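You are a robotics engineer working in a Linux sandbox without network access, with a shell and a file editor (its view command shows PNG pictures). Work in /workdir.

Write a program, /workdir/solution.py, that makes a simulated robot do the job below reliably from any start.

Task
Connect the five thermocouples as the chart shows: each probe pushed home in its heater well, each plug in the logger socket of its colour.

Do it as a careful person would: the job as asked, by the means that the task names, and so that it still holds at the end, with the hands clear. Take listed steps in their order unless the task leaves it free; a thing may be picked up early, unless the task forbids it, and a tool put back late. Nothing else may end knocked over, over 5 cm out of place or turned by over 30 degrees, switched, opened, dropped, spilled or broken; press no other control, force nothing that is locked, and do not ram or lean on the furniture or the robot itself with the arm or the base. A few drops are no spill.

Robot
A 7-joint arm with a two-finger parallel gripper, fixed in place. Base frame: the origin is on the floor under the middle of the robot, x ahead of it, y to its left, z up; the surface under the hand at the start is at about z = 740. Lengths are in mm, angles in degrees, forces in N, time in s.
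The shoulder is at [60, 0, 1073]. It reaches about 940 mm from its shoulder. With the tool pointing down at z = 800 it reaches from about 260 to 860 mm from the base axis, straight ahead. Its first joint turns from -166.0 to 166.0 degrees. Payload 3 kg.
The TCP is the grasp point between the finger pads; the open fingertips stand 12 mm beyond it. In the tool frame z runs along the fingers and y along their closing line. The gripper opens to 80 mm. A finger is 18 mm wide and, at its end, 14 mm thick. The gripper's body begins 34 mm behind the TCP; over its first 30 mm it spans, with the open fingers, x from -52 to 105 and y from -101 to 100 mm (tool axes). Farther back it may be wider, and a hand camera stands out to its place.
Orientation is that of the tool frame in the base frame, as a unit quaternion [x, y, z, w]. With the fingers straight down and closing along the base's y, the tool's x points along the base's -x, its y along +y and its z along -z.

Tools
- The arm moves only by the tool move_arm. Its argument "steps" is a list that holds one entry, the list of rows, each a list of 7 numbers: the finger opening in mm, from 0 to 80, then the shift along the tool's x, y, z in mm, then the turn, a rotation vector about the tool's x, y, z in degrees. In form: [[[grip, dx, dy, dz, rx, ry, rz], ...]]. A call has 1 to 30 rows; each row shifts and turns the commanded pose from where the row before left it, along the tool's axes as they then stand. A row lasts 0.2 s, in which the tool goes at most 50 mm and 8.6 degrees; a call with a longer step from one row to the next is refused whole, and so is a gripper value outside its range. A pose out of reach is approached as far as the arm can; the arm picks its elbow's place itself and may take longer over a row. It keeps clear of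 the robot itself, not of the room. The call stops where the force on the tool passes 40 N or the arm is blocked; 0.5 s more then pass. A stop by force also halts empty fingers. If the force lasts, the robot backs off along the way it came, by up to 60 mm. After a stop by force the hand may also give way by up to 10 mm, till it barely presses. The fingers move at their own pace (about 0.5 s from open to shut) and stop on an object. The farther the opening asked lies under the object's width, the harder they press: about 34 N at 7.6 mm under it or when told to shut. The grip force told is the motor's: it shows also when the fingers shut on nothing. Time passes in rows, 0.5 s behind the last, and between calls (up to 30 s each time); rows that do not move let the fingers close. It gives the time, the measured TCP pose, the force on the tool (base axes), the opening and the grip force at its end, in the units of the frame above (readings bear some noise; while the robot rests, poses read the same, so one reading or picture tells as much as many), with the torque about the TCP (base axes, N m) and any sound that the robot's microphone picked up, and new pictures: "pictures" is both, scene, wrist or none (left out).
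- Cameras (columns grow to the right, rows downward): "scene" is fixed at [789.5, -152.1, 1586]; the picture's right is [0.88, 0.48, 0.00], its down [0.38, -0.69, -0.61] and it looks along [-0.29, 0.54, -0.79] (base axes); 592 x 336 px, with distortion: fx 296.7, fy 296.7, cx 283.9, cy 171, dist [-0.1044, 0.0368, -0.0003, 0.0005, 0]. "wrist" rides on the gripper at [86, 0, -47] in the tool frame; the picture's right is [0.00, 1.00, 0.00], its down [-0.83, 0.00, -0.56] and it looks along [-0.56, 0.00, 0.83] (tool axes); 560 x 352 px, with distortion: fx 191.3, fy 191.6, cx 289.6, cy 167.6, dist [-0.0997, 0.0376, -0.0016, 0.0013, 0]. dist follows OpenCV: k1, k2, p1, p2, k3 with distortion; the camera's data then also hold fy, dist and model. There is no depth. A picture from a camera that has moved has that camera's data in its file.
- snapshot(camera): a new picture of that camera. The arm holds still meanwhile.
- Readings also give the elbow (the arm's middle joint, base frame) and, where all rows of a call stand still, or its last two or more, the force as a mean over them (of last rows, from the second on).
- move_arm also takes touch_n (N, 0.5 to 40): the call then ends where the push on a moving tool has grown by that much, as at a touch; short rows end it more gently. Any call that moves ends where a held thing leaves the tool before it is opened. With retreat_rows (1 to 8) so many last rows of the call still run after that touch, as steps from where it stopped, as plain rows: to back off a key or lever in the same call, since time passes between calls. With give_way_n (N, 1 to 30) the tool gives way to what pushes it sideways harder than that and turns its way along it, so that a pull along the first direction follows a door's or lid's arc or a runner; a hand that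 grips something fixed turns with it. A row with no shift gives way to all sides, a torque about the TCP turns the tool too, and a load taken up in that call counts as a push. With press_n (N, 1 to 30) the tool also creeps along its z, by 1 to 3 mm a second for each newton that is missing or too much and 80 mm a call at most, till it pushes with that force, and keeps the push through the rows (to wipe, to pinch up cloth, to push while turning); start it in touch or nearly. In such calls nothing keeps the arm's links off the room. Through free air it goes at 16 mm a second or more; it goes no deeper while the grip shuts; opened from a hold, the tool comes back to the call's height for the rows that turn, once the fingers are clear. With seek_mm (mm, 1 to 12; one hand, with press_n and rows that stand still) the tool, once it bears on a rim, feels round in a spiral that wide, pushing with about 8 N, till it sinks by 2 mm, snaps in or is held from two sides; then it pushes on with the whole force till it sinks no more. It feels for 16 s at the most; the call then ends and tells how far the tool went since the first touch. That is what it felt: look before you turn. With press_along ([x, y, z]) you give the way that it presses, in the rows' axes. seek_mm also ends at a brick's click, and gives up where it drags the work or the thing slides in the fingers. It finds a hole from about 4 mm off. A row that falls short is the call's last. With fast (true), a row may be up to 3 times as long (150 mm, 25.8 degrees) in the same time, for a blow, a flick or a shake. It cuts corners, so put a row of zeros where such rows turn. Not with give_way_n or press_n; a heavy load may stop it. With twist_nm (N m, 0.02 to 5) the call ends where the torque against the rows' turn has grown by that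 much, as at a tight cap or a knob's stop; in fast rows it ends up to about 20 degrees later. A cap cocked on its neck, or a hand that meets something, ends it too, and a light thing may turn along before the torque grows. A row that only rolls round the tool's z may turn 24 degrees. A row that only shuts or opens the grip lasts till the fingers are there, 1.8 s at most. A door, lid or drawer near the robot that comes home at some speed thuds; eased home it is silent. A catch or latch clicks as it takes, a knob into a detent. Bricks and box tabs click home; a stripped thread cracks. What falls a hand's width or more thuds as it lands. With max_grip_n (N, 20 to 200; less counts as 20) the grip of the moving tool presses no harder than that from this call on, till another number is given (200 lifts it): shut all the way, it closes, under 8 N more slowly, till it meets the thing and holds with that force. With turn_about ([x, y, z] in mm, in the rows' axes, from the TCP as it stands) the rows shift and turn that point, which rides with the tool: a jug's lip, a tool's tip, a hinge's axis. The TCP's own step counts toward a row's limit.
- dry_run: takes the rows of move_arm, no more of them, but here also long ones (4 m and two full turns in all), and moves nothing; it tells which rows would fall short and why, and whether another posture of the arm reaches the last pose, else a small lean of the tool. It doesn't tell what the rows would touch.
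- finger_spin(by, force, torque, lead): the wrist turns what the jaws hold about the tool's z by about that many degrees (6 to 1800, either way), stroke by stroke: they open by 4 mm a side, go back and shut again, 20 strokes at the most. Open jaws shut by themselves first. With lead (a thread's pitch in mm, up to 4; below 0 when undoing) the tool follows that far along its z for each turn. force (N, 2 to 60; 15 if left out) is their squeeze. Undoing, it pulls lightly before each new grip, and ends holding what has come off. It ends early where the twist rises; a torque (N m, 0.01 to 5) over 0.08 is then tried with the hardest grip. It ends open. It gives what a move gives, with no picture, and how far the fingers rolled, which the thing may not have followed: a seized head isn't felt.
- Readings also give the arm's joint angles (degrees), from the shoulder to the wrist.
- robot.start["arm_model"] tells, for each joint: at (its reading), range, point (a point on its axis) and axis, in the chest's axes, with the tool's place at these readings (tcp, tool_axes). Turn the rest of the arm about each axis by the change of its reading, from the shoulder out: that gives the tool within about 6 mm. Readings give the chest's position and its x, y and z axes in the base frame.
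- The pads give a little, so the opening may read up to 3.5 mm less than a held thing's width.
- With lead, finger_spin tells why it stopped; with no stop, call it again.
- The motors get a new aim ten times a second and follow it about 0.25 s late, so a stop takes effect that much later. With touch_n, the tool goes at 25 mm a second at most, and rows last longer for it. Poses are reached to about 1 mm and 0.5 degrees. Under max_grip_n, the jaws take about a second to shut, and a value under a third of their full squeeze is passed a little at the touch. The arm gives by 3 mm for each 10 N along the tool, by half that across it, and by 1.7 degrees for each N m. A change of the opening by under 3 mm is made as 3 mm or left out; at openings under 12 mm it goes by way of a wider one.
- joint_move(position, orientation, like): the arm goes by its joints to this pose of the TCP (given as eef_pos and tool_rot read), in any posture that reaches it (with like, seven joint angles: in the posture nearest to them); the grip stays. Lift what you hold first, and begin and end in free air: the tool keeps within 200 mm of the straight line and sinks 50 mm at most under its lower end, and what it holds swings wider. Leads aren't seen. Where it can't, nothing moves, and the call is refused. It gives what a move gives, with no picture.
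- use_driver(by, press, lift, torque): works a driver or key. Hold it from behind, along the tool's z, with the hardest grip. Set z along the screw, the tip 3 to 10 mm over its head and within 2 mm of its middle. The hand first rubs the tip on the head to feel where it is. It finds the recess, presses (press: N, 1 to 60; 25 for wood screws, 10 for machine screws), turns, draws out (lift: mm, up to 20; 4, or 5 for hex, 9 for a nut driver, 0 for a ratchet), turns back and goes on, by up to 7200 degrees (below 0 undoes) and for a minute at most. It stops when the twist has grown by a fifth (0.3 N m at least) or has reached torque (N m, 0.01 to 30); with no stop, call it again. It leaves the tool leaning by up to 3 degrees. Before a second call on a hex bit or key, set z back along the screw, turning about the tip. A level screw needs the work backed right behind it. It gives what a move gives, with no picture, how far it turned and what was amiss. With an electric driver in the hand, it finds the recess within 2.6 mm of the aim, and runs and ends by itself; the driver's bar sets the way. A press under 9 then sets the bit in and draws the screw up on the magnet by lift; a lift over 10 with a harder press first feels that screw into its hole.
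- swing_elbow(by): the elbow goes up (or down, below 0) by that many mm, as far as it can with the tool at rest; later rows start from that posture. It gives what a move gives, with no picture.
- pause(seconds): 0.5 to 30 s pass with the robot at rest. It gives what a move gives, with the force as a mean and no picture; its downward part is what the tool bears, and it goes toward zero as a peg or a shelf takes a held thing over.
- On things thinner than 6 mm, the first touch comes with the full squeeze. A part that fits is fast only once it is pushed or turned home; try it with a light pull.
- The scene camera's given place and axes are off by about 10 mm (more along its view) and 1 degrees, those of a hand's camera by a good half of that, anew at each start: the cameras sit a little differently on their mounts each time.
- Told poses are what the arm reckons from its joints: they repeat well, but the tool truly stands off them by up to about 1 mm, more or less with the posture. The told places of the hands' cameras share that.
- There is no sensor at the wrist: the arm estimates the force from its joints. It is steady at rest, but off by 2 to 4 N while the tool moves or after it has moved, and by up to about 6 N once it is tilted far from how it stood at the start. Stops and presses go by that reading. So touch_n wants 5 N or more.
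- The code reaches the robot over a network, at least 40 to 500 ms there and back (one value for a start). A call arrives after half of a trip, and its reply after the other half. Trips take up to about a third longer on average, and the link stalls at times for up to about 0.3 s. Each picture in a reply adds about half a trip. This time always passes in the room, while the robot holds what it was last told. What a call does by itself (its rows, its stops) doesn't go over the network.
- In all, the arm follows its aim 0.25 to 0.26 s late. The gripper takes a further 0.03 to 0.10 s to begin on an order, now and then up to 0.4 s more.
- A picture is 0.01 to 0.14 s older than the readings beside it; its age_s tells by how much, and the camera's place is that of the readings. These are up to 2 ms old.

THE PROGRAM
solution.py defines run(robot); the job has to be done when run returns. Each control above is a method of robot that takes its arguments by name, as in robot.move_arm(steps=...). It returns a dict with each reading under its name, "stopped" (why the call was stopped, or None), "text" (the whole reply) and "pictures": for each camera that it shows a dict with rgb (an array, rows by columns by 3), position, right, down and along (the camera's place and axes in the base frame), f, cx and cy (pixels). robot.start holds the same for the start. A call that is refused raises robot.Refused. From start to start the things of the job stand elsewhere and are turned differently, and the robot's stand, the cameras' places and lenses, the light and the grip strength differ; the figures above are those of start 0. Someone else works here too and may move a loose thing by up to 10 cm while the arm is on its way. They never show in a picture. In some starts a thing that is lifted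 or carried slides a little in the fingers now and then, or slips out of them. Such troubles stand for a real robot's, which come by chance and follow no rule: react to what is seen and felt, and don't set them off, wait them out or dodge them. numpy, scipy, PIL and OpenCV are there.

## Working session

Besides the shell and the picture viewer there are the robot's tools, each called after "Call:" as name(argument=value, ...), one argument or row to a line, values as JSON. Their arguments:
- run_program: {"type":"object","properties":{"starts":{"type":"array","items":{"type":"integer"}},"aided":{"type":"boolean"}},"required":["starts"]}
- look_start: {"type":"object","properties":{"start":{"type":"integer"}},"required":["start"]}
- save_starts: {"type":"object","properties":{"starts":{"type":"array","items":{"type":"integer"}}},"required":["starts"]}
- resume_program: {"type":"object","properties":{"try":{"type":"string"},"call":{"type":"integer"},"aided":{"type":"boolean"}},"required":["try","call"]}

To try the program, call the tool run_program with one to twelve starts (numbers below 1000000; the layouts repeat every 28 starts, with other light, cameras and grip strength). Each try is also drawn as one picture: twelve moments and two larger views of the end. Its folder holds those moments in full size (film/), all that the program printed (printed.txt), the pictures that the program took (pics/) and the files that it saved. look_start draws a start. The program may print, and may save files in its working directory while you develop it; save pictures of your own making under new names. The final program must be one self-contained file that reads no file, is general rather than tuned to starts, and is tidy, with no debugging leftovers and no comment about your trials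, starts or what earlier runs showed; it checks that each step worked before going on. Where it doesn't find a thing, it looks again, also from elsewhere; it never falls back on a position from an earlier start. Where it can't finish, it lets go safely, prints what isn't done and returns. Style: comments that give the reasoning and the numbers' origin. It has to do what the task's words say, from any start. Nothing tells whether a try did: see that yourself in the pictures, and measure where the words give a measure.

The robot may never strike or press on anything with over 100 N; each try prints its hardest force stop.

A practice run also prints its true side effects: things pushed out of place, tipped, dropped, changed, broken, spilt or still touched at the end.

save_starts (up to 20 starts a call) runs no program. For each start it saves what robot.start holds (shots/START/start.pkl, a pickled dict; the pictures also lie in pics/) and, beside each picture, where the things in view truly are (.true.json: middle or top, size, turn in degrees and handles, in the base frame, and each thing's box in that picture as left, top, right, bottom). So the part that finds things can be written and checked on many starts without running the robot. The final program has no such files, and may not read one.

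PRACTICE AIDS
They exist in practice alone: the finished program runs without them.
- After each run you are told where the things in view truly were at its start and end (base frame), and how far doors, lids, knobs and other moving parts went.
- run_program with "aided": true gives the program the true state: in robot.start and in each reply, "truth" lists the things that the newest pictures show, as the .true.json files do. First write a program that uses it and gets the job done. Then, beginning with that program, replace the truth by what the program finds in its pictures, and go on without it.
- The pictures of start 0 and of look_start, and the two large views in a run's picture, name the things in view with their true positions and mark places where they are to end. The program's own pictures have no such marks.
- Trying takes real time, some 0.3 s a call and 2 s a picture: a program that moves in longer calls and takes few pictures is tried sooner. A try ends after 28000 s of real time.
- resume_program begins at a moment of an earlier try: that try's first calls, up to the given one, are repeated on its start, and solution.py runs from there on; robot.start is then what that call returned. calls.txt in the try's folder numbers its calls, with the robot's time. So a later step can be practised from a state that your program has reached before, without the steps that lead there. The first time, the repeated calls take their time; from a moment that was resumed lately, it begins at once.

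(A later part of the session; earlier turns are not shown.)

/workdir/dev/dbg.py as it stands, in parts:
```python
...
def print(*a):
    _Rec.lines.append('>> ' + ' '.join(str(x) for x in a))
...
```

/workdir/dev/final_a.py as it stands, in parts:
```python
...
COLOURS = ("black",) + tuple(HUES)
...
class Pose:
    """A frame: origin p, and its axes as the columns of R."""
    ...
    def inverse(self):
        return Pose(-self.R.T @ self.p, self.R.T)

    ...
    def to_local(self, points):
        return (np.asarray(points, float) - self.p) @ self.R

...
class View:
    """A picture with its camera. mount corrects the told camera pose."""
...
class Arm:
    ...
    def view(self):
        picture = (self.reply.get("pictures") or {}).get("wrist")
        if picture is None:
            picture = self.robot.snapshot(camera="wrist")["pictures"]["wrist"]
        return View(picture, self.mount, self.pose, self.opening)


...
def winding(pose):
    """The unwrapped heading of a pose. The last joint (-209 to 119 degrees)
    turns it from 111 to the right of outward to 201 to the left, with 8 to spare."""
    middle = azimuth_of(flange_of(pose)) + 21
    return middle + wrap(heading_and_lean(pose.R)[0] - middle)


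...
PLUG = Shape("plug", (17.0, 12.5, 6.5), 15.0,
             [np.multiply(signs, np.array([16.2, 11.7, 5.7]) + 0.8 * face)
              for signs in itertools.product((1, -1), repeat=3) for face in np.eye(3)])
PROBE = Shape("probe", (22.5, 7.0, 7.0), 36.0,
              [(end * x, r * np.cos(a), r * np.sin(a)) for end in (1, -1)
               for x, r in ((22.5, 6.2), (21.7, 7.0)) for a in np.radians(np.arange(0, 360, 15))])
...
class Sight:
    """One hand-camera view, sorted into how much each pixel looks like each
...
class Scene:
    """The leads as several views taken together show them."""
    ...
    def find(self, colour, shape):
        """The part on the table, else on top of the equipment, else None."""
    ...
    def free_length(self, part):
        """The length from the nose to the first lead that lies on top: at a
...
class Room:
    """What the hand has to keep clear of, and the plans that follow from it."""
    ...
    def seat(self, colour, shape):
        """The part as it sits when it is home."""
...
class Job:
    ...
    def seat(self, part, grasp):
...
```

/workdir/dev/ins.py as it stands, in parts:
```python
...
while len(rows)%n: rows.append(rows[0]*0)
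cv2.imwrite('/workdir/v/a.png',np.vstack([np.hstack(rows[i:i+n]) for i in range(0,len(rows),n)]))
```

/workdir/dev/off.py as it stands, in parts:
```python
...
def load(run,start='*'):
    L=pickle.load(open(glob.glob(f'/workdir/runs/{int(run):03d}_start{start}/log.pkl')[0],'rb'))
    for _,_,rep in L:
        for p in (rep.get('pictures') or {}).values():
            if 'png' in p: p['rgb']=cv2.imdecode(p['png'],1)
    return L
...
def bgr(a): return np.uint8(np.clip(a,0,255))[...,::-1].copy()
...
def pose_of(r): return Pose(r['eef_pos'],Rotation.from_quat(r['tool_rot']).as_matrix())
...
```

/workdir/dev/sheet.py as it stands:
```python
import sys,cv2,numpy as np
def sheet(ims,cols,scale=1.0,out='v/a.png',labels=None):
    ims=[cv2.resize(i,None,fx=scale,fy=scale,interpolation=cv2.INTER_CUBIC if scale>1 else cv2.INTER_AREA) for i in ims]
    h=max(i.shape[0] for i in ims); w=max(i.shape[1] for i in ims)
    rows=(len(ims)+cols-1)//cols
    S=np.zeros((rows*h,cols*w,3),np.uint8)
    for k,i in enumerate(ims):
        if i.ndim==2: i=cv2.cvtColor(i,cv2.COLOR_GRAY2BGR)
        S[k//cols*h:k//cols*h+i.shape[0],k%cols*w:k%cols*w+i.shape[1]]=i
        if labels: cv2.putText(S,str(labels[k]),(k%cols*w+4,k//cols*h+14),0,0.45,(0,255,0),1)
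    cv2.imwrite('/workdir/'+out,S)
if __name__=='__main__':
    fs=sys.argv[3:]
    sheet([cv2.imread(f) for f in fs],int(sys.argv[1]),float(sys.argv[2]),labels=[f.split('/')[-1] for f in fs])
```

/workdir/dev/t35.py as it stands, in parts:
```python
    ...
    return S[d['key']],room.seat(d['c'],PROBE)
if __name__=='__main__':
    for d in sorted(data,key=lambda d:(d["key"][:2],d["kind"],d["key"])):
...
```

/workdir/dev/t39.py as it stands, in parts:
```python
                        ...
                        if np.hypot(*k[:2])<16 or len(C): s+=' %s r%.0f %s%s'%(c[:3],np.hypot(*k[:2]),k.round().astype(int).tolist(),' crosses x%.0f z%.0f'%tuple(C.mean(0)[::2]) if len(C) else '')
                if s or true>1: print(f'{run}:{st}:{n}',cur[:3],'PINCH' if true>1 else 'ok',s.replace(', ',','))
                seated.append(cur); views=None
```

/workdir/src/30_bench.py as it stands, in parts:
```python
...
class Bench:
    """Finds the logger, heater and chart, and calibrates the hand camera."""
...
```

Call:
run_program(
  starts=[105,106,107,108,109,110,111,112,114,115,116,117],
  aided=false,
)

```text
start 105: the program ran to its end; ended at 1039 s after 357 calls; force stops 2, the hardest at 48 N; side effects: none; picture: runs/034_start105/film.png
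truly, at the start (base frame, mm): yellow thermocouple lead middle [763.0, 135.0, 742.0]; thermocouple plug middle [792.0, 268.0, 746.0], turned -21.0 degrees; thermocouple probe middle [835.0, 257.0, 747.0], turned -21.0 degrees; black thermocouple lead middle [301.0, 453.0, 742.0]; thermocouple plug middle [376.0, 567.0, 746.0], turned -24.0 degrees; thermocouple probe middle [338.0, 590.0, 747.0], turned -24.0 degrees; blue thermocouple lead middle [183.0, 619.0, 742.0]; thermocouple plug middle [275.0, 720.0, 746.0], turned -33.0 degrees; thermocouple probe middle [241.0, 748.0, 747.0], turned -33.0 degrees; purple thermocouple lead middle [489.0, 213.0, 742.0]; thermocouple plug middle [611.0, 274.0, 746.0], turned -72.0 degrees; thermocouple probe middle [629.0, 234.0, 747.0], turned -72.0 degrees; orange thermocouple lead middle [331.0, 682.0, 742.0]; thermocouple plug middle [463.0, 718.0, 746.0], turned -66.0 degrees; thermocouple probe middle [449.0, 760.0, 747.0], turned -66.0 degrees
truly, at the end (base frame, mm): yellow thermocouple lead middle [536.0, 416.0, 817.0]; thermocouple plug middle [432.0, 465.0, 776.0], turned -45.0 degrees; thermocouple probe middle [633.0, 474.0, 837.0], turned 136.0 degrees; black thermocouple lead middle [528.0, 447.0, 841.0]; thermocouple plug middle [465.0, 432.0, 776.0], turned -45.0 degrees; thermocouple probe middle [544.0, 563.0, 837.0], turned 137.0 degrees; blue thermocouple lead middle [585.0, 385.0, 822.0]; thermocouple plug middle [498.0, 399.0, 776.0], turned -45.0 degrees; thermocouple probe middle [663.0, 445.0, 837.0], turned 138.0 degrees; purple thermocouple lead middle [594.0, 405.0, 835.0]; thermocouple plug middle [531.0, 366.0, 776.0], turned -45.0 degrees; thermocouple probe middle [574.0, 534.0,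 837.0], turned 109.0 degrees; orange thermocouple lead middle [525.0, 440.0, 819.0]; thermocouple plug middle [565.0, 333.0, 776.0], turned -45.0 degrees; thermocouple probe middle [603.0, 504.0, 837.0], turned 166.0 degrees
All five thermocouples are connected.

start 106: the program ran to its end; ended at 987 s after 345 calls; force stops 0; side effects: none; picture: runs/034_start106/film.png
truly, at the start (base frame, mm): yellow thermocouple lead middle [656.0, 240.0, 742.0]; thermocouple plug middle [762.0, 329.0, 746.0], turned -67.0 degrees; thermocouple probe middle [784.0, 291.0, 747.0], turned -67.0 degrees; black thermocouple lead middle [252.0, 531.0, 742.0]; thermocouple plug middle [363.0, 610.0, 746.0], turned -46.0 degrees; thermocouple probe middle [336.0, 645.0, 747.0], turned -46.0 degrees; blue thermocouple lead middle [86.0, 663.0, 743.0]; thermocouple plug middle [214.0, 710.0, 747.0], turned -61.0 degrees; thermocouple probe middle [197.0, 751.0, 747.0], turned -61.0 degrees; purple thermocouple lead middle [526.0, 160.0, 740.0]; thermocouple plug middle [572.0, 288.0, 746.0], turned -29.0 degrees; thermocouple probe middle [613.0, 271.0, 747.0], turned -29.0 degrees; orange thermocouple lead middle [261.0, 717.0, 742.0]; thermocouple plug middle [396.0, 735.0, 746.0], turned -73.0 degrees; thermocouple probe middle [388.0, 778.0, 747.0], turned -73.0 degrees
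truly, at the end (base frame, mm): yellow thermocouple lead middle [501.0, 450.0, 817.0]; thermocouple plug middle [396.0, 501.0, 776.0], turned -45.0 degrees; thermocouple probe middle [597.0, 510.0, 837.0], turned 136.0 degrees; black thermocouple lead middle [488.0, 481.0, 843.0]; thermocouple plug middle [429.0, 468.0, 776.0], turned -45.0 degrees; thermocouple probe middle [508.0, 599.0, 837.0], turned 137.0 degrees; blue thermocouple lead middle [560.0, 414.0, 821.0]; thermocouple plug middle [463.0, 435.0, 776.0], turned -45.0 degrees; thermocouple probe middle [627.0, 480.0, 837.0], turned 139.0 degrees; purple thermocouple lead middle [480.0, 504.0, 824.0]; thermocouple plug middle [496.0, 401.0, 776.0], turned -45.0 degrees; thermocouple probe middle [538.0, 569.0, 837.0], turned 39.0 degrees; orange thermocouple lead middle [487.0, 474.0, 818.0]; thermocouple plug middle [529.0, 368.0, 776.0], turned -45.0 degrees; thermocouple probe middle [568.0, 540.0, 837.0], turned 162.0 degrees
All five thermocouples are connected.

start 107: the program ran to its end; ended at 1011 s after 356 calls; force stops 1, the hardest at 40 N; side effects: none; picture: runs/034_start107/film.png
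truly, at the start (base frame, mm): yellow thermocouple lead middle [698.0, 251.0, 742.0]; thermocouple plug middle [793.0, 350.0, 746.0], turned -54.0 degrees; thermocouple probe middle [822.0, 317.0, 747.0], turned -53.0 degrees; black thermocouple lead middle [207.0, 422.0, 741.0]; thermocouple plug middle [327.0, 488.0, 746.0], turned -52.0 degrees; thermocouple probe middle [303.0, 526.0, 747.0], turned -52.0 degrees; blue thermocouple lead middle [189.0, 704.0, 742.0]; thermocouple plug middle [309.0, 768.0, 746.0], turned -53.0 degrees; thermocouple probe middle [287.0, 806.0, 747.0], turned -53.0 degrees; purple thermocouple lead middle [602.0, 165.0, 743.0]; thermocouple plug middle [661.0, 289.0, 746.0], turned -34.0 degrees; thermocouple probe middle [697.0, 267.0, 747.0], turned -35.0 degrees; orange thermocouple lead middle [269.0, 657.0, 742.0]; thermocouple plug middle [404.0, 680.0, 746.0], turned -72.0 degrees; thermocouple probe middle [395.0, 723.0, 747.0], turned -72.0 degrees
truly, at the end (base frame, mm): yellow thermocouple lead middle [514.0, 378.0, 814.0]; thermocouple plug middle [396.0, 430.0, 776.0], turned -45.0 degrees; thermocouple probe middle [598.0, 439.0, 837.0], turned 107.0 degrees; black thermocouple lead middle [423.0, 466.0, 833.0]; thermocouple plug middle [429.0, 397.0, 776.0], turned -45.0 degrees; thermocouple probe middle [508.0, 528.0, 837.0], turned 165.0 degrees; blue thermocouple lead middle [504.0, 384.0, 843.0]; thermocouple plug middle [463.0, 364.0, 776.0], turned -44.0 degrees; thermocouple probe middle [627.0, 410.0, 837.0], turned 136.0 degrees; purple thermocouple lead middle [492.0, 408.0, 830.0]; thermocouple plug middle [496.0, 331.0, 776.0], turned -45.0 degrees; thermocouple probe middle [538.0, 499.0,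 837.0], turned 137.0 degrees; orange thermocouple lead middle [489.0, 384.0, 809.0]; thermocouple plug middle [529.0, 297.0, 776.0], turned -46.0 degrees; thermocouple probe middle [568.0, 469.0, 837.0], turned 167.0 degrees
blue probe: the hand was stopped in row 3: the held thing left the tool; the commanded pose is now the measured one
All five thermocouples are connected.

start 108: the program ran to its end; ended at 1075 s after 375 calls; force stops 0; side effects: none; picture: runs/034_start108/film.png
truly, at the start (base frame, mm): yellow thermocouple lead middle [654.0, 222.0, 742.0]; thermocouple plug middle [743.0, 325.0, 746.0], turned -50.0 degrees; thermocouple probe middle [775.0, 294.0, 747.0], turned -50.0 degrees; black thermocouple lead middle [172.0, 408.0, 742.0]; thermocouple plug middle [269.0, 504.0, 746.0], turned -36.0 degrees; thermocouple probe middle [236.0, 534.0, 747.0], turned -36.0 degrees; blue thermocouple lead middle [129.0, 580.0, 742.0]; thermocouple plug middle [197.0, 699.0, 746.0], turned -20.0 degrees; thermocouple probe middle [157.0, 719.0, 747.0], turned -20.0 degrees; purple thermocouple lead middle [466.0, 96.0, 742.0]; thermocouple plug middle [509.0, 225.0, 746.0], turned -27.0 degrees; thermocouple probe middle [550.0, 210.0, 747.0], turned -27.0 degrees; orange thermocouple lead middle [245.0, 556.0, 742.0]; thermocouple plug middle [321.0, 669.0, 746.0], turned -25.0 degrees; thermocouple probe middle [284.0, 692.0, 747.0], turned -25.0 degrees
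truly, at the end (base frame, mm): yellow thermocouple lead middle [434.0, 409.0, 826.0]; thermocouple plug middle [325.0, 430.0, 776.0], turned -45.0 degrees; thermocouple probe middle [527.0, 440.0, 837.0], turned 162.0 degrees; black thermocouple lead middle [339.0, 332.0, 779.0]; thermocouple plug middle [359.0, 397.0, 776.0], turned -45.0 degrees; thermocouple probe middle [302.0, 468.0, 747.0], turned 175.0 degrees; blue thermocouple lead middle [438.0, 388.0, 827.0]; thermocouple plug middle [392.0, 364.0, 776.0], turned -45.0 degrees; thermocouple probe middle [556.0, 410.0, 837.0], turned 138.0 degrees; purple thermocouple lead middle [411.0, 394.0, 832.0]; thermocouple plug middle [425.0, 331.0, 776.0], turned -45.0 degrees; thermocouple probe middle [467.0, 499.0, 837.0], turned 118.0 degrees; orange thermocouple lead middle [420.0, 388.0, 824.0]; thermocouple plug middle [458.0, 298.0, 776.0], turned -45.0 degrees; thermocouple probe middle [497.0, 469.0, 837.0], turned -126.0 degrees
black plug: the fingers did not get all the way down
yellow probe: the hand was stopped in row 3: the held thing left the tool; the commanded pose is now the measured one
black probe: there is no way to take it
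black probe: there is no way to take it
black probe: there is no way to take it
black probe: there is no way to take it
black probe: there is no way to take it
black probe: there is no way to take it
Not home: black probe

start 109: the program ran to its end; ended at 1085 s after 425 calls; force stops 1, the hardest at 40 N; side effects: none; picture: runs/034_start109/film.png
truly, at the start (base frame, mm): yellow thermocouple lead middle [738.0, 150.0, 742.0]; thermocouple plug middle [747.0, 286.0, 746.0], turned -13.0 degrees; thermocouple probe middle [791.0, 281.0, 747.0], turned -13.0 degrees; black thermocouple lead middle [298.0, 577.0, 742.0]; thermocouple plug middle [406.0, 656.0, 746.0], turned -49.0 degrees; thermocouple probe middle [382.0, 693.0, 747.0], turned -49.0 degrees; blue thermocouple lead middle [169.0, 673.0, 744.0]; thermocouple plug middle [257.0, 777.0, 746.0], turned -32.0 degrees; thermocouple probe middle [222.0, 803.0, 747.0], turned -35.0 degrees; purple thermocouple lead middle [643.0, 246.0, 742.0]; thermocouple plug middle [688.0, 374.0, 746.0], turned -29.0 degrees; thermocouple probe middle [729.0, 358.0, 747.0], turned -29.0 degrees; orange thermocouple lead middle [140.0, 615.0, 743.0]; thermocouple plug middle [275.0, 623.0, 746.0], turned -77.0 degrees; thermocouple probe middle [272.0, 668.0, 747.0], turned -77.0 degrees
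truly, at the end (base frame, mm): yellow thermocouple lead middle [509.0, 457.0, 816.0]; thermocouple plug middle [396.0, 501.0, 776.0], turned -45.0 degrees; thermocouple probe middle [598.0, 510.0, 837.0], turned 106.0 degrees; black thermocouple lead middle [426.0, 566.0, 804.0]; thermocouple plug middle [430.0, 468.0, 776.0], turned -45.0 degrees; thermocouple probe middle [509.0, 599.0, 837.0], turned 137.0 degrees; blue thermocouple lead middle [517.0, 454.0, 820.0]; thermocouple plug middle [463.0, 434.0, 776.0], turned -45.0 degrees; thermocouple probe middle [627.0, 480.0, 837.0], turned 109.0 degrees; purple thermocouple lead middle [551.0, 433.0, 847.0]; thermocouple plug middle [496.0, 401.0, 776.0], turned -45.0 degrees; thermocouple probe middle [538.0, 569.0, 837.0], turned 137.0 degrees; orange thermocouple lead middle [508.0, 455.0, 830.0]; thermocouple plug middle [529.0, 368.0, 776.0], turned -46.0 degrees; thermocouple probe middle [568.0, 540.0, 837.0], turned -42.0 degrees
All five thermocouples are connected.

start 110: the program ran to its end; ended at 925 s after 328 calls; force stops 0; side effects: none; picture: runs/034_start110/film.png
truly, at the start (base frame, mm): yellow thermocouple lead middle [506.0, 84.0, 742.0]; thermocouple plug middle [621.0, 156.0, 746.0], turned -67.0 degrees; thermocouple probe middle [643.0, 118.0, 747.0], turned -67.0 degrees; black thermocouple lead middle [185.0, 448.0, 742.0]; thermocouple plug middle [297.0, 526.0, 746.0], turned -46.0 degrees; thermocouple probe middle [270.0, 561.0, 747.0], turned -46.0 degrees; blue thermocouple lead middle [-29.0, 598.0, 742.0]; thermocouple plug middle [103.0, 632.0, 746.0], turned -67.0 degrees; thermocouple probe middle [90.0, 674.0, 747.0], turned -67.0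 degrees; purple thermocouple lead middle [489.0, 226.0, 742.0]; thermocouple plug middle [594.0, 313.0, 746.0], turned -59.0 degrees; thermocouple probe middle [621.0, 278.0, 747.0], turned -59.0 degrees; orange thermocouple lead middle [155.0, 617.0, 742.0]; thermocouple plug middle [275.0, 678.0, 746.0], turned -58.0 degrees; thermocouple probe middle [256.0, 718.0, 747.0], turned -58.0 degrees
truly, at the end (base frame, mm): yellow thermocouple lead middle [429.0, 381.0, 817.0]; thermocouple plug middle [325.0, 430.0, 776.0], turned -45.0 degrees; thermocouple probe middle [527.0, 439.0, 837.0], turned 135.0 degrees; black thermocouple lead middle [353.0, 492.0, 803.0]; thermocouple plug middle [358.0, 397.0, 776.0], turned -45.0 degrees; thermocouple probe middle [437.0, 528.0, 837.0], turned 137.0 degrees; blue thermocouple lead middle [491.0, 342.0, 821.0]; thermocouple plug middle [392.0, 364.0, 776.0], turned -45.0 degrees; thermocouple probe middle [556.0, 410.0, 837.0], turned 135.0 degrees; purple thermocouple lead middle [398.0, 432.0, 822.0]; thermocouple plug middle [425.0, 331.0, 776.0], turned -45.0 degrees; thermocouple probe middle [467.0, 499.0, 837.0], turned 133.0 degrees; orange thermocouple lead middle [417.0, 403.0, 820.0]; thermocouple plug middle [458.0, 297.0, 776.0], turned -45.0 degrees; thermocouple probe middle [497.0, 469.0, 837.0], turned 166.0 degrees
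All five thermocouples are connected.

start 111: the program ran to its end; ended at 1034 s after 389 calls; force stops 0; side effects: none; picture: runs/034_start111/film.png
truly, at the start (base frame, mm): yellow thermocouple lead middle [838.0, 90.0, 742.0]; thermocouple plug middle [841.0, 226.0, 746.0], turned -10.0 degrees; thermocouple probe middle [885.0, 223.0, 747.0], turned -10.0 degrees; black thermocouple lead middle [352.0, 542.0, 742.0]; thermocouple plug middle [483.0, 580.0, 746.0], turned -65.0 degrees; thermocouple probe middle [469.0, 622.0, 747.0], turned -65.0 degrees; blue thermocouple lead middle [190.0, 641.0, 742.0]; thermocouple plug middle [318.0, 688.0, 746.0], turned -61.0 degrees; thermocouple probe middle [301.0, 729.0, 747.0], turned -61.0 degrees; purple thermocouple lead middle [749.0, 184.0, 742.0]; thermocouple plug middle [779.0, 317.0, 746.0], turned -22.0 degrees; thermocouple probe middle [822.0, 305.0, 747.0], turned -22.0 degrees; orange thermocouple lead middle [393.0, 667.0, 742.0]; thermocouple plug middle [525.0, 701.0, 746.0], turned -67.0 degrees; thermocouple probe middle [512.0, 743.0, 747.0], turned -67.0 degrees
truly, at the end (base frame, mm): yellow thermocouple lead middle [608.0, 423.0, 818.0]; thermocouple plug middle [502.0, 465.0, 776.0], turned -45.0 degrees; thermocouple probe middle [704.0, 474.0, 837.0], turned 107.0 degrees; black thermocouple lead middle [590.0, 462.0, 837.0]; thermocouple plug middle [535.0, 432.0, 776.0], turned -45.0 degrees; thermocouple probe middle [615.0, 564.0, 837.0], turned 166.0 degrees; blue thermocouple lead middle [665.0, 378.0, 822.0]; thermocouple plug middle [569.0, 399.0, 776.0], turned -45.0 degrees; thermocouple probe middle [733.0, 445.0, 837.0], turned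 137.0 degrees; purple thermocouple lead middle [666.0, 409.0, 835.0]; thermocouple plug middle [602.0, 366.0, 776.0], turned -45.0 degrees; thermocouple probe middle [644.0, 534.0, 837.0], turned 136.0 degrees; orange thermocouple lead middle [596.0, 435.0, 821.0]; thermocouple plug middle [635.0, 333.0, 776.0], turned -45.0 degrees; thermocouple probe middle [674.0, 504.0, 837.0], turned 171.0 degrees
All five thermocouples are connected.

start 112: the program ran to its end; ended at 899 s after 296 calls; force stops 0; side effects: none; picture: runs/034_start112/film.png
truly, at the start (base frame, mm): yellow thermocouple lead middle [704.0, 56.0, 742.0]; thermocouple plug middle [730.0, 189.0, 746.0], turned -20.0 degrees; thermocouple probe middle [773.0, 179.0, 747.0], turned -20.0 degrees; black thermocouple lead middle [280.0, 407.0, 742.0]; thermocouple plug middle [349.0, 525.0, 746.0], turned -21.0 degrees; thermocouple probe middle [310.0, 546.0, 747.0], turned -21.0 degrees; blue thermocouple lead middle [120.0, 615.0, 742.0]; thermocouple plug middle [231.0, 693.0, 746.0], turned -46.0 degrees; thermocouple probe middle [204.0, 728.0, 747.0], turned -46.0 degrees; purple thermocouple lead middle [586.0, 265.0, 742.0]; thermocouple plug middle [706.0, 335.0, 746.0], turned -83.0 degrees; thermocouple probe middle [716.0, 292.0, 747.0], turned -83.0 degrees; orange thermocouple lead middle [155.0, 481.0, 742.0]; thermocouple plug middle [254.0, 575.0, 746.0], turned -37.0 degrees; thermocouple probe middle [222.0, 605.0, 747.0], turned -37.0 degrees
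truly, at the end (base frame, mm): yellow thermocouple lead middle [500.0, 383.0, 816.0]; thermocouple plug middle [396.0, 430.0, 776.0], turned -45.0 degrees; thermocouple probe middle [597.0, 439.0, 837.0], turned 136.0 degrees; black thermocouple lead middle [426.0, 493.0, 803.0]; thermocouple plug middle [429.0, 397.0, 776.0], turned -45.0 degrees; thermocouple probe middle [508.0, 529.0, 837.0], turned 137.0 degrees; blue thermocouple lead middle [522.0, 404.0, 829.0]; thermocouple plug middle [462.0, 364.0, 776.0], turned -45.0 degrees; thermocouple probe middle [627.0, 410.0, 837.0], turned 139.0 degrees; purple thermocouple lead middle [525.0, 381.0, 833.0]; thermocouple plug middle [496.0, 331.0, 776.0], turned -45.0 degrees; thermocouple probe middle [538.0, 499.0, 837.0], turned 135.0 degrees; orange thermocouple lead middle [497.0, 390.0, 820.0]; thermocouple plug middle [529.0, 298.0, 776.0], turned -45.0 degrees; thermocouple probe middle [568.0, 469.0, 837.0], turned 137.0 degrees
All five thermocouples are connected.

start 114: the program ran to its end; ended at 2002 s after 792 calls; force stops 0; side effects: none; picture: runs/034_start114/film.png
truly, at the start (base frame, mm): yellow thermocouple lead middle [776.0, 121.0, 742.0]; thermocouple plug middle [821.0, 250.0, 746.0], turned -29.0 degrees; thermocouple probe middle [862.0, 233.0, 747.0], turned -29.0 degrees; black thermocouple lead middle [350.0, 470.0, 742.0]; thermocouple plug middle [462.0, 549.0, 746.0], turned -46.0 degrees; thermocouple probe middle [434.0, 584.0, 747.0], turned -46.0 degrees; blue thermocouple lead middle [139.0, 640.0, 742.0]; thermocouple plug middle [271.0, 675.0, 746.0], turned -66.0 degrees; thermocouple probe middle [258.0, 717.0, 747.0], turned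 -66.0 degrees; purple thermocouple lead middle [681.0, 254.0, 742.0]; thermocouple plug middle [782.0, 345.0, 746.0], turned -57.0 degrees; thermocouple probe middle [810.0, 311.0, 747.0], turned -57.0 degrees; orange thermocouple lead middle [286.0, 629.0, 742.0]; thermocouple plug middle [420.0, 649.0, 746.0], turned -75.0 degrees; thermocouple probe middle [414.0, 693.0, 747.0], turned -75.0 degrees
truly, at the end (base frame, mm): yellow thermocouple lead middle [678.0, 278.0, 743.0]; thermocouple plug middle [795.0, 343.0, 747.0], turned -96.0 degrees; thermocouple probe middle [764.0, 330.0, 747.0], turned -95.0 degrees; black thermocouple lead middle [480.0, 495.0, 812.0]; thermocouple plug middle [500.0, 397.0, 776.0], turned -45.0 degrees; thermocouple probe middle [579.0, 529.0, 837.0], turned 152.0 degrees; blue thermocouple lead middle [626.0, 343.0, 822.0]; thermocouple plug middle [533.0, 364.0, 776.0], turned -45.0 degrees; thermocouple probe middle [698.0, 410.0, 837.0], turned 126.0 degrees; purple thermocouple lead middle [618.0, 358.0, 852.0]; thermocouple plug middle [567.0, 331.0, 776.0], turned -45.0 degrees; thermocouple probe middle [609.0, 499.0, 837.0], turned 108.0 degrees; orange thermocouple lead middle [569.0, 385.0, 831.0]; thermocouple plug middle [600.0, 297.0, 776.0], turned -45.0 degrees; thermocouple probe middle [638.0, 469.0, 837.0], turned 135.0 degrees
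yellow plug: it does not go in
yellow plug: the fingers are 28.4 mm apart
yellow plug: the fingers are 28.7 mm apart
yellow plug: the fingers are 28.7 mm apart
yellow plug: the fingers are 28.4 mm apart
yellow plug: the fingers are 28.7 mm apart
yellow plug: the fingers are 28.4 mm apart
yellow plug: the fingers are 28.4 mm apart
yellow plug: the fingers are 28.7 mm apart
yellow plug: the fingers are 28.4 mm apart
yellow plug: the fingers are 28.7 mm apart
yellow plug: the fingers are 28.7 mm apart
yellow plug: the fingers are 28.4 mm apart
yellow plug: the fingers are 28.4 mm apart
yellow plug: the fingers are 28.7 mm apart
yellow plug: the fingers are 28.7 mm apart
yellow plug: the fingers are 28.7 mm apart
yellow plug: the fingers are 28.7 mm apart
yellow plug: the fingers are 28.7 mm apart
yellow plug: the fingers are 28.7 mm apart
yellow plug: the fingers are 28.7 mm apart
yellow plug: the fingers are 28.7 mm apart
yellow plug: the fingers are 28.4 mm apart
yellow plug: the fingers are 0.0 mm apart
yellow plug: the fingers are 28.4 mm apart
yellow plug: the fingers are 28.4 mm apart
yellow plug: the fingers are 28.4 mm apart
yellow plug: the fingers are 28.4 mm apart
yellow plug: the fingers are 28.7 mm apart
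yellow plug: the fingers are 28.4 mm apart
yellow plug: the fingers are 28.7 mm apart
yellow plug: the fingers are 28.7 mm apart
yellow plug: the fingers are 28.4 mm apart
yellow plug: the fingers are 28.7 mm apart
yellow plug: the fingers are 28.4 mm apart
yellow plug: the fingers are 28.4 mm apart
Not home: yellow plug, yellow probe

start 115: the program ran to its end; ended at 1020 s after 363 calls; force stops 0; side effects: none; picture: runs/034_start115/film.png
truly, at the start (base frame, mm): yellow thermocouple lead middle [821.0, 126.0, 742.0]; thermocouple plug middle [870.0, 254.0, 746.0], turned -30.0 degrees; thermocouple probe middle [910.0, 236.0, 747.0], turned -30.0 degrees; black thermocouple lead middle [352.0, 429.0, 742.0]; thermocouple plug middle [454.0, 520.0, 746.0], turned -39.0 degrees; thermocouple probe middle [423.0, 552.0, 747.0], turned -39.0 degrees; blue thermocouple lead middle [394.0, 699.0, 742.0]; thermocouple plug middle [529.0, 719.0, 746.0], turned -72.0 degrees; thermocouple probe middle [520.0, 762.0, 747.0], turned -72.0 degrees; purple thermocouple lead middle [634.0, 229.0, 742.0]; thermocouple plug middle [745.0, 308.0, 746.0], turned -64.0 degrees; thermocouple probe middle [769.0, 271.0, 747.0], turned -64.0 degrees; orange thermocouple lead middle [204.0, 548.0, 740.0]; thermocouple plug middle [334.0, 587.0, 746.0], turned -64.0 degrees; thermocouple probe middle [320.0, 629.0, 747.0], turned -64.0 degrees
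truly, at the end (base frame, mm): yellow thermocouple lead middle [607.0, 418.0, 817.0]; thermocouple plug middle [502.0, 466.0, 776.0], turned -45.0 degrees; thermocouple probe middle [703.0, 475.0, 837.0], turned 131.0 degrees; black thermocouple lead middle [518.0, 530.0, 811.0]; thermocouple plug middle [536.0, 432.0, 776.0], turned -45.0 degrees; thermocouple probe middle [614.0, 564.0, 837.0], turned 166.0 degrees; blue thermocouple lead middle [649.0, 391.0, 822.0]; thermocouple plug middle [569.0, 399.0, 776.0], turned -45.0 degrees; thermocouple probe middle [733.0, 445.0, 837.0], turned 138.0 degrees; purple thermocouple lead middle [575.0, 465.0, 823.0]; thermocouple plug middle [602.0, 366.0, 776.0], turned -45.0 degrees; thermocouple probe middle [644.0, 534.0, 837.0], turned 136.0 degrees; orange thermocouple lead middle [604.0, 420.0, 830.0]; thermocouple plug middle [635.0, 333.0, 776.0], turned -45.0 degrees; thermocouple probe middle [674.0, 504.0, 837.0], turned 164.0 degrees
All five thermocouples are connected.

start 116: the program ran to its end; ended at 1289 s after 446 calls; force stops 1, the hardest at 40 N; side effects: none; picture: runs/034_start116/film.png
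truly, at the start (base frame, mm): yellow thermocouple lead middle [834.0, 134.0, 742.0]; thermocouple plug middle [828.0, 270.0, 746.0], turned -7.0 degrees; thermocouple probe middle [872.0, 270.0, 747.0], turned -7.0 degrees; black thermocouple lead middle [364.0, 590.0, 742.0]; thermocouple plug middle [483.0, 656.0, 746.0], turned -52.0 degrees; thermocouple probe middle [460.0, 694.0, 747.0], turned -52.0 degrees; blue thermocouple lead middle [183.0, 630.0, 743.0]; thermocouple plug middle [282.0, 723.0, 746.0], turned -41.0 degrees; thermocouple probe middle [251.0, 755.0, 747.0], turned -37.0 degrees; purple thermocouple lead middle [522.0, 159.0, 740.0]; thermocouple plug middle [624.0, 249.0, 746.0], turned -58.0 degrees; thermocouple probe middle [652.0, 215.0, 747.0], turned -58.0 degrees; orange thermocouple lead middle [211.0, 583.0, 743.0]; thermocouple plug middle [336.0, 644.0, 746.0], turned -57.0 degrees; thermocouple probe middle [311.0, 677.0, 747.0], turned -53.0 degrees
truly, at the end (base frame, mm): yellow thermocouple lead middle [542.0, 420.0, 816.0]; thermocouple plug middle [432.0, 465.0, 776.0], turned -44.0 degrees; thermocouple probe middle [633.0, 475.0, 837.0], turned 137.0 degrees; black thermocouple lead middle [460.0, 527.0, 812.0]; thermocouple plug middle [465.0, 433.0, 776.0], turned -45.0 degrees; thermocouple probe middle [543.0, 564.0, 837.0], turned 166.0 degrees; blue thermocouple lead middle [551.0, 423.0, 824.0]; thermocouple plug middle [498.0, 399.0, 776.0], turned -45.0 degrees; thermocouple probe middle [662.0, 445.0, 837.0], turned 76.0 degrees; purple thermocouple lead middle [569.0, 405.0, 834.0]; thermocouple plug middle [531.0, 366.0, 776.0], turned -45.0 degrees; thermocouple probe middle [573.0, 534.0, 837.0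], turned 3.0 degrees; orange thermocouple lead middle [546.0, 422.0, 830.0]; thermocouple plug middle [564.0, 333.0, 776.0], turned -45.0 degrees; thermocouple probe middle [603.0, 504.0, 837.0], turned -29.0 degrees
orange probe: the fingers did not get all the way down
orange probe: it does not go in
All five thermocouples are connected.

start 117: the program ran to its end; ended at 941 s after 331 calls; force stops 0; side effects: none; picture: runs/034_start117/film.png
truly, at the start (base frame, mm): yellow thermocouple lead middle [575.0, 83.0, 742.0]; thermocouple plug middle [687.0, 160.0, 746.0], turned -64.0 degrees; thermocouple probe middle [711.0, 123.0, 747.0], turned -64.0 degrees; black thermocouple lead middle [302.0, 444.0, 742.0]; thermocouple plug middle [394.0, 545.0, 746.0], turned -33.0 degrees; thermocouple probe middle [360.0, 573.0, 747.0], turned -33.0 degrees; blue thermocouple lead middle [119.0, 630.0, 742.0]; thermocouple plug middle [237.0, 698.0, 746.0], turned -51.0 degrees; thermocouple probe middle [214.0, 735.0, 747.0], turned -51.0 degrees; purple thermocouple lead middle [451.0, 83.0, 739.0]; thermocouple plug middle [540.0, 186.0, 746.0], turned -50.0 degrees; thermocouple probe middle [573.0, 156.0, 747.0], turned -50.0 degrees; orange thermocouple lead middle [122.0, 468.0, 742.0]; thermocouple plug middle [240.0, 537.0, 746.0], turned -51.0 degrees; thermocouple probe middle [216.0, 574.0, 747.0], turned -51.0 degrees
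truly, at the end (base frame, mm): yellow thermocouple lead middle [465.0, 350.0, 816.0]; thermocouple plug middle [361.0, 395.0, 776.0], turned -45.0 degrees; thermocouple probe middle [562.0, 404.0, 837.0], turned 132.0 degrees; black thermocouple lead middle [386.0, 453.0, 801.0]; thermocouple plug middle [394.0, 362.0, 776.0], turned -45.0 degrees; thermocouple probe middle [473.0, 493.0, 837.0], turned 137.0 degrees; blue thermocouple lead middle [484.0, 373.0, 829.0]; thermocouple plug middle [427.0, 328.0, 776.0], turned -45.0 degrees; thermocouple probe middle [592.0, 374.0, 837.0], turned 136.0 degrees; purple thermocouple lead middle [436.0, 395.0, 822.0]; thermocouple plug middle [461.0, 295.0, 776.0], turned -45.0 degrees; thermocouple probe middle [503.0, 463.0, 837.0], turned 136.0 degrees; orange thermocouple lead middle [465.0, 351.0, 821.0]; thermocouple plug middle [494.0, 262.0, 776.0], turned -45.0 degrees; thermocouple probe middle [532.0, 433.0, 837.0], turned 135.0 degrees
black plug: it is not where it was seen
All five thermocouples are connected.
```

```bash
cd /workdir/runs; ls 034_start108 034_start108/pics | head -30; ls 034_start108/pics | tail -8; head -c 1500 034_start108/calls.txt; cat 034_start108/pics/$(ls 034_start108/pics | grep json | tail -1); wc -l 034_start1{08,14}/calls.txt
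```

```text
034_start108:
calls.txt
film
film.png
pics
printed.txt
solution.py

034_start108/pics:
000_scene.json
000_scene.png
000_wrist.json
000_wrist.png
003_wrist.json
003_wrist.png
005_wrist.json
005_wrist.png
008_wrist.json
008_wrist.png
010_wrist.json
010_wrist.png
013_wrist.json
013_wrist.png
015_wrist.json
015_wrist.png
016_wrist.json
016_wrist.png
018_wrist.json
018_wrist.png
019_wrist.json
419_wrist.json
419_wrist.png
420_wrist.json
420_wrist.png
422_wrist.json
422_wrist.png
423_wrist.json
423_wrist.png
1 6.0 s dry_run
2 8.4 s move_arm
3 9.4 s dry_run
4 11.1 s move_arm
5 11.3 s dry_run
6 13.5 s move_arm
7 13.7 s dry_run
8 16.7 s move_arm
9 16.9 s dry_run
10 18.9 s move_arm
11 19.2 s dry_run
12 21.2 s move_arm
13 25.1 s move_arm
14 27.3 s move_arm
15 29.3 s move_arm
16 43.2 s move_arm
17 45.4 s move_arm
18 47.4 s move_arm
19 59.6 s move_arm
20 61.8 s move_arm
21 63.8 s move_arm
22 73.9 s dry_run
23 74.1 s dry_run
24 74.3 s dry_run
25 74.5 s dry_run
26 74.8 s dry_run
27 79.5 s move_arm
28 83.9 s move_arm
29 85.0 s move_arm
30 86.2 s move_arm
31 87.0 s move_arm
32 89.0 s move_arm
33 94.4 s move_arm
34 97.8 s move_arm
35 100.0 s move_arm
36 101.9 s move_arm
37 109.2 s dry_run
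38 109.3 s dry_run
39 109.6 s dry_run
40 109.8 s dry_run
41 110.1 s dry_run
42 112.5 s move_arm
43 114.8 s move_arm
44 117.0 s move_arm
45 118.2 s move_arm
46 120.2 s move_arm
47 128.3 s move_arm
48 129.5 s move_arm
49 131.7 s move_arm
50 132.7 s move_arm
51 134.7 s move_arm
52 138.1 s move_arm
53 140.0 s joint_move
54 141.1 s move_arm
55 143.2 s move_arm
56 145.2 s move_arm
57 150.5 s dry_run
58 152.7 s move_arm
59 155.1 s move_arm
60 157.3 s move_arm
61 158.3 s move_arm
62 160.3 s move_arm
63 165.7 s move_arm
64 166.6 s move_arm
65 167.6 s move_arm
66 170.4 s move_arm
67 173.6 s move_arm
68 175.9 s move_arm
69 176.9 s move_arm
70 178.9 s move_arm
71 181.9 s move_arm
72 184.1 s move_arm
73 186.1 s move_arm
74 195.4 s move_arm
75 197.6 s move_arm
76 199.6 s move_arm
77 205.7 s dry_run
78 208.0 s move_arm
79{"position": [294.3, 266.6, 1070.2], "right": [-0.7091, 0.7051, 0.0025], "down": [0.5832, 0.5845, 0.5642], "along": [0.3964, 0.4016, -0.8256], "f": 191.3, "cx": 289.6, "cy": 167.6, "fy": 191.6, "dist": [-0.0997, 0.0376, -0.0016, 0.0013, 0], "model": "radial", "age_s": 0.03}  375 034_start108/calls.txt
  792 034_start114/calls.txt
 1167 total
```

```bash
cd /workdir/dev && cat > pf.py <<'EOF'
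from off import *
import os,types
def pics(run,st): return sorted(int(os.path.basename(f).split('_')[0]) for f in glob.glob(f'/workdir/runs/{run:03d}_start{st}/pics/*_wrist.png'))
def pic(run,st,n,cam='wrist'):
    f=f'/workdir/runs/{run:03d}_start{st}/pics/{n:03d}_{cam}'
    d=json.load(open(f+'.json')); d['rgb']=cv2.imread(f+'.png')[...,::-1].copy(); return d
_c={}
def cam_in_tool():
    if not _c:
        L=pickle.load(open('/workdir/runs/033_start12/log.pkl','rb')); r=L[2][2]; p=dict(r['pictures']['wrist'],rgb=np.zeros((2,2,3)))
        _c[0]=pose_of(r).inverse()@View(p).told
    return _c[0]
def pview(run,st,n,mount=None,opening=80):
    d=pic(run,st,n); return View(d,mount,View(d).told@cam_in_tool().inverse(),opening)
def pbench(run,st):
    f=f'/workdir/dev/cache/p{run}_{st}.pkl'
    if not os.path.exists(f):
        it=iter(pics(run,st)[1:]); arm=types.SimpleNamespace(mount=Pose(np.zeros(3),np.eye(3)),can_follow=lambda *a:True)
        arm.look=lambda *a:pview(run,st,next(it),arm.mount)
        arm.robot=types.SimpleNamespace(start=dict(pictures={c:pic(run,st,0,c) for c in('wrist','scene')}))
        b=Bench(arm)
        pickle.dump({k:(v.p,v.R) if isinstance(v,Pose) else v for k,v in dict(logger=b.logger,heater=b.heater,chart=b.chart,socket_of=b.socket_of,well_of=b.well_of,mount=arm.mount,grey=b.grey).items()},open(f,'wb'))
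    return types.SimpleNamespace(**{k:Pose(*v) if isinstance(v,tuple) else v for k,v in pickle.load(open(f,'rb')).items()})
def pstate(run,st,n,seated=()):
    b=pbench(run,st); idx=[i for i in pics(run,st) if i<=n][-3:]
    sc=Scene([Sight(pview(run,st,i,b.mount),b) for i in idx],b); room=Room(b)
    for k in seated: room.seated[k]=room.seat(*k)
    for key in itertools.product(COLOURS,(PLUG,PROBE)):
        if key not in room.seated:
            p=sc.find(*key)
            if p: p.free=sc.free_length(p); room.loose[key]=p
    P=sc.sights[-1].view.tool
    return b,sc,room,(P,winding(P))
if __name__=='__main__':
    run,st=int(sys.argv[1]),int(sys.argv[2])
    if sys.argv[3]=='list':
        b=pbench(run,st); lo,hi=map(int,sys.argv[4:6])
        print(' '.join('%d%s'%(n,str(b.logger.to_local(pview(run,st,n).tool.p).round().astype(int).tolist()).replace(' ','')) for n in pics(run,st) if lo<=n<=hi))
    else:
        cols,k=int(sys.argv[3]),float(sys.argv[4]); ims=[]
        for n in map(int,sys.argv[5:]):
            im=cv2.resize(bgr(pic(run,st,n)['rgb']),None,fx=k,fy=k,interpolation=cv2.INTER_CUBIC); cv2.putText(im,f'{st}:{n}',(4,16),0,.55,(0,0,255),2); ims.append(im)
        while len(ims)%cols: ims.append(ims[0]*0)
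        cv2.imwrite('/workdir/v/a.png',np.vstack([np.hstack(ims[i:i+cols]) for i in range(0,len(ims),cols)]))
EOF
python3 pf.py 34 108 list 0 380; echo; python3 pf.py 34 114 list 150 330
```

```text
0[-83,305,370] 3[-49,23,283] 5[-61,10,133] 8[-52,-25,133] 10[-45,26,134] 13[120,-3,188] 15[193,1,266] 16[-44,-280,264] 18[56,-351,203] 19[36,-230,204] 20[-46,280,263] 22[55,349,203] 23[36,230,203] 24[-108,186,263] 26[-9,257,204] 27[-27,136,204] 36[-24,185,75] 41[-56,180,109] 44[-108,187,263] 45[-9,256,203] 47[-29,136,203] 54[6,189,74] 60[-72,128,50] 65[-90,125,70] 66[-184,120,264] 69[-184,120,264] 70[-84,190,203] 71[-104,69,204] 74[-90,124,69] 80[-53,47,44] 81[-48,47,43] 88[-17,46,98] 89[-124,228,263] 91[-23,298,204] 92[-43,178,203] 93[-135,-183,263] 95[-34,-252,204] 96[-55,-133,203] 99[-32,-182,69] 104[-52,-47,45] 106[-47,-48,44] 112[-16,-48,100] 114[-127,-225,263] 116[-127,-225,263] 117[-27,-295,203] 118[-47,-175,203] 125[-25,-219,72] 130[-103,-300,47] 135[-126,-297,67] 136[46,264,262] 139[45,263,264] 140[144,333,203] 141[125,213,203] 143[148,263,69] 151[-52,-95,43] 152[-47,-94,43] 159[-17,-95,99] 160[-22,373,261] 161[80,443,203] 162[58,323,204] 164[83,372,68] 172[-53,0,44] 173[-47,0,43] 179[-16,-1,99] 180[103,-275,265] 182[203,-346,203] 183[183,-227,203] 185[204,-276,68] 192[-54,94,43] 193[-48,93,43] 199[-17,93,97] 200[89,-319,263] 202[183,-384,204] 203[172,-269,203] 204[-8,-229,263] 205[92,-301,204] 206[71,-180,203] 212[95,-231,69] 218[-80,-180,44] 222[-80,-179,69] 223[-184,-179,263] 224[-84,-250,203] 226[-104,-131,204] 229[-84,-175,70] 236[-89,-147,167] 239[-45,411,264] 241[-45,410,263] 242[55,481,203] 243[35,360,204] 246[25,349,71] 253[76,-83,240] 254[135,-84,160] 259[88,-84,155] 260[-14,256,263] 263[-14,255,263] 264[85,326,204] 265[66,205,203] 271[90,257,68] 276[-79,260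,45] 281[-81,261,69] 282[-184,261,263] 283[-84,330,203] 284[-104,210,203] 287[-82,256,70] 294[78,0,240] 295[134,0,159] 302[87,0,133] 303[86,0,161] 304[135,0,187] 312[134,1,170] 313[86,-1,161] 314[-206,-301,264] 315[-105,-370,204] 316[-125,-251,203] 319[-106,-294,70] 326[75,41,240] 327[135,43,158] 333[87,41,154] 334[-116,134,264] 336[-116,133,264] 337[-15,203,203] 338[-37,83,204] 340[-36,83,259] 341[-125,-177,263] 342[-24,-245,203] 343[-45,-126,204] 349[-24,-176,68] 354[-82,-260,44] 359[-82,-260,69] 360[-184,-261,262] 361[-84,-330,204] 362[-104,-211,203] 364[-74,-254,71] 372[77,-43,242] 373[135,-42,158] 378[88,-42,155] 379[-119,129,264] 380[-18,199,203]

153[-14,-48,98] 154[-41,-214,263] 155[59,-282,203] 157[39,-163,204] 163[-20,-173,72] 169[-118,-182,47] 173[-122,-205,67] 174[5,282,264] 177[4,283,264] 178[105,353,203] 179[85,233,204] 181[109,283,69] 189[-53,-94,41] 190[-46,-94,42] 196[-15,-95,98] 197[-83,406,263] 199[17,475,203] 200[-2,355,204] 202[20,406,69] 209[-50,-1,44] 210[-46,-1,44] 216[-15,-1,99] 217[3,-287,264] 218[52,-325,203] 219[84,-237,203] 222[103,-287,72] 229[-54,94,41] 230[-48,93,43] 280[100,-288,47] 286[84,-293,81] 287[2,-288,264] 289[2,-287,263] 290[51,-325,203] 291[83,-236,204] 293[110,-274,75] 299[94,-264,73] 300[10,-276,263] 301[58,-315,203] 302[90,-225,203] 304[110,-272,71] 310[94,-261,67] 311[10,-274,263] 312[58,-313,203] 313[90,-224,204] 315[109,-268,71] 320[92,-257,68] 321[9,-271,264] 322[65,-316,203] 324[89,-220,204] 326[110,-267,75]
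```

```bash
cd /workdir/dev && rm -f ../v/a.png; python3 pf.py 34 108 3 1.0 26 92 159 200 283 337 338 380 381; cp ../v/a.png ../v/b.png; rm ../v/a.png; python3 pf.py 34 114 3 1.0 218 222 229 280 286 290 293 299 304
```

```text
(no output)
```

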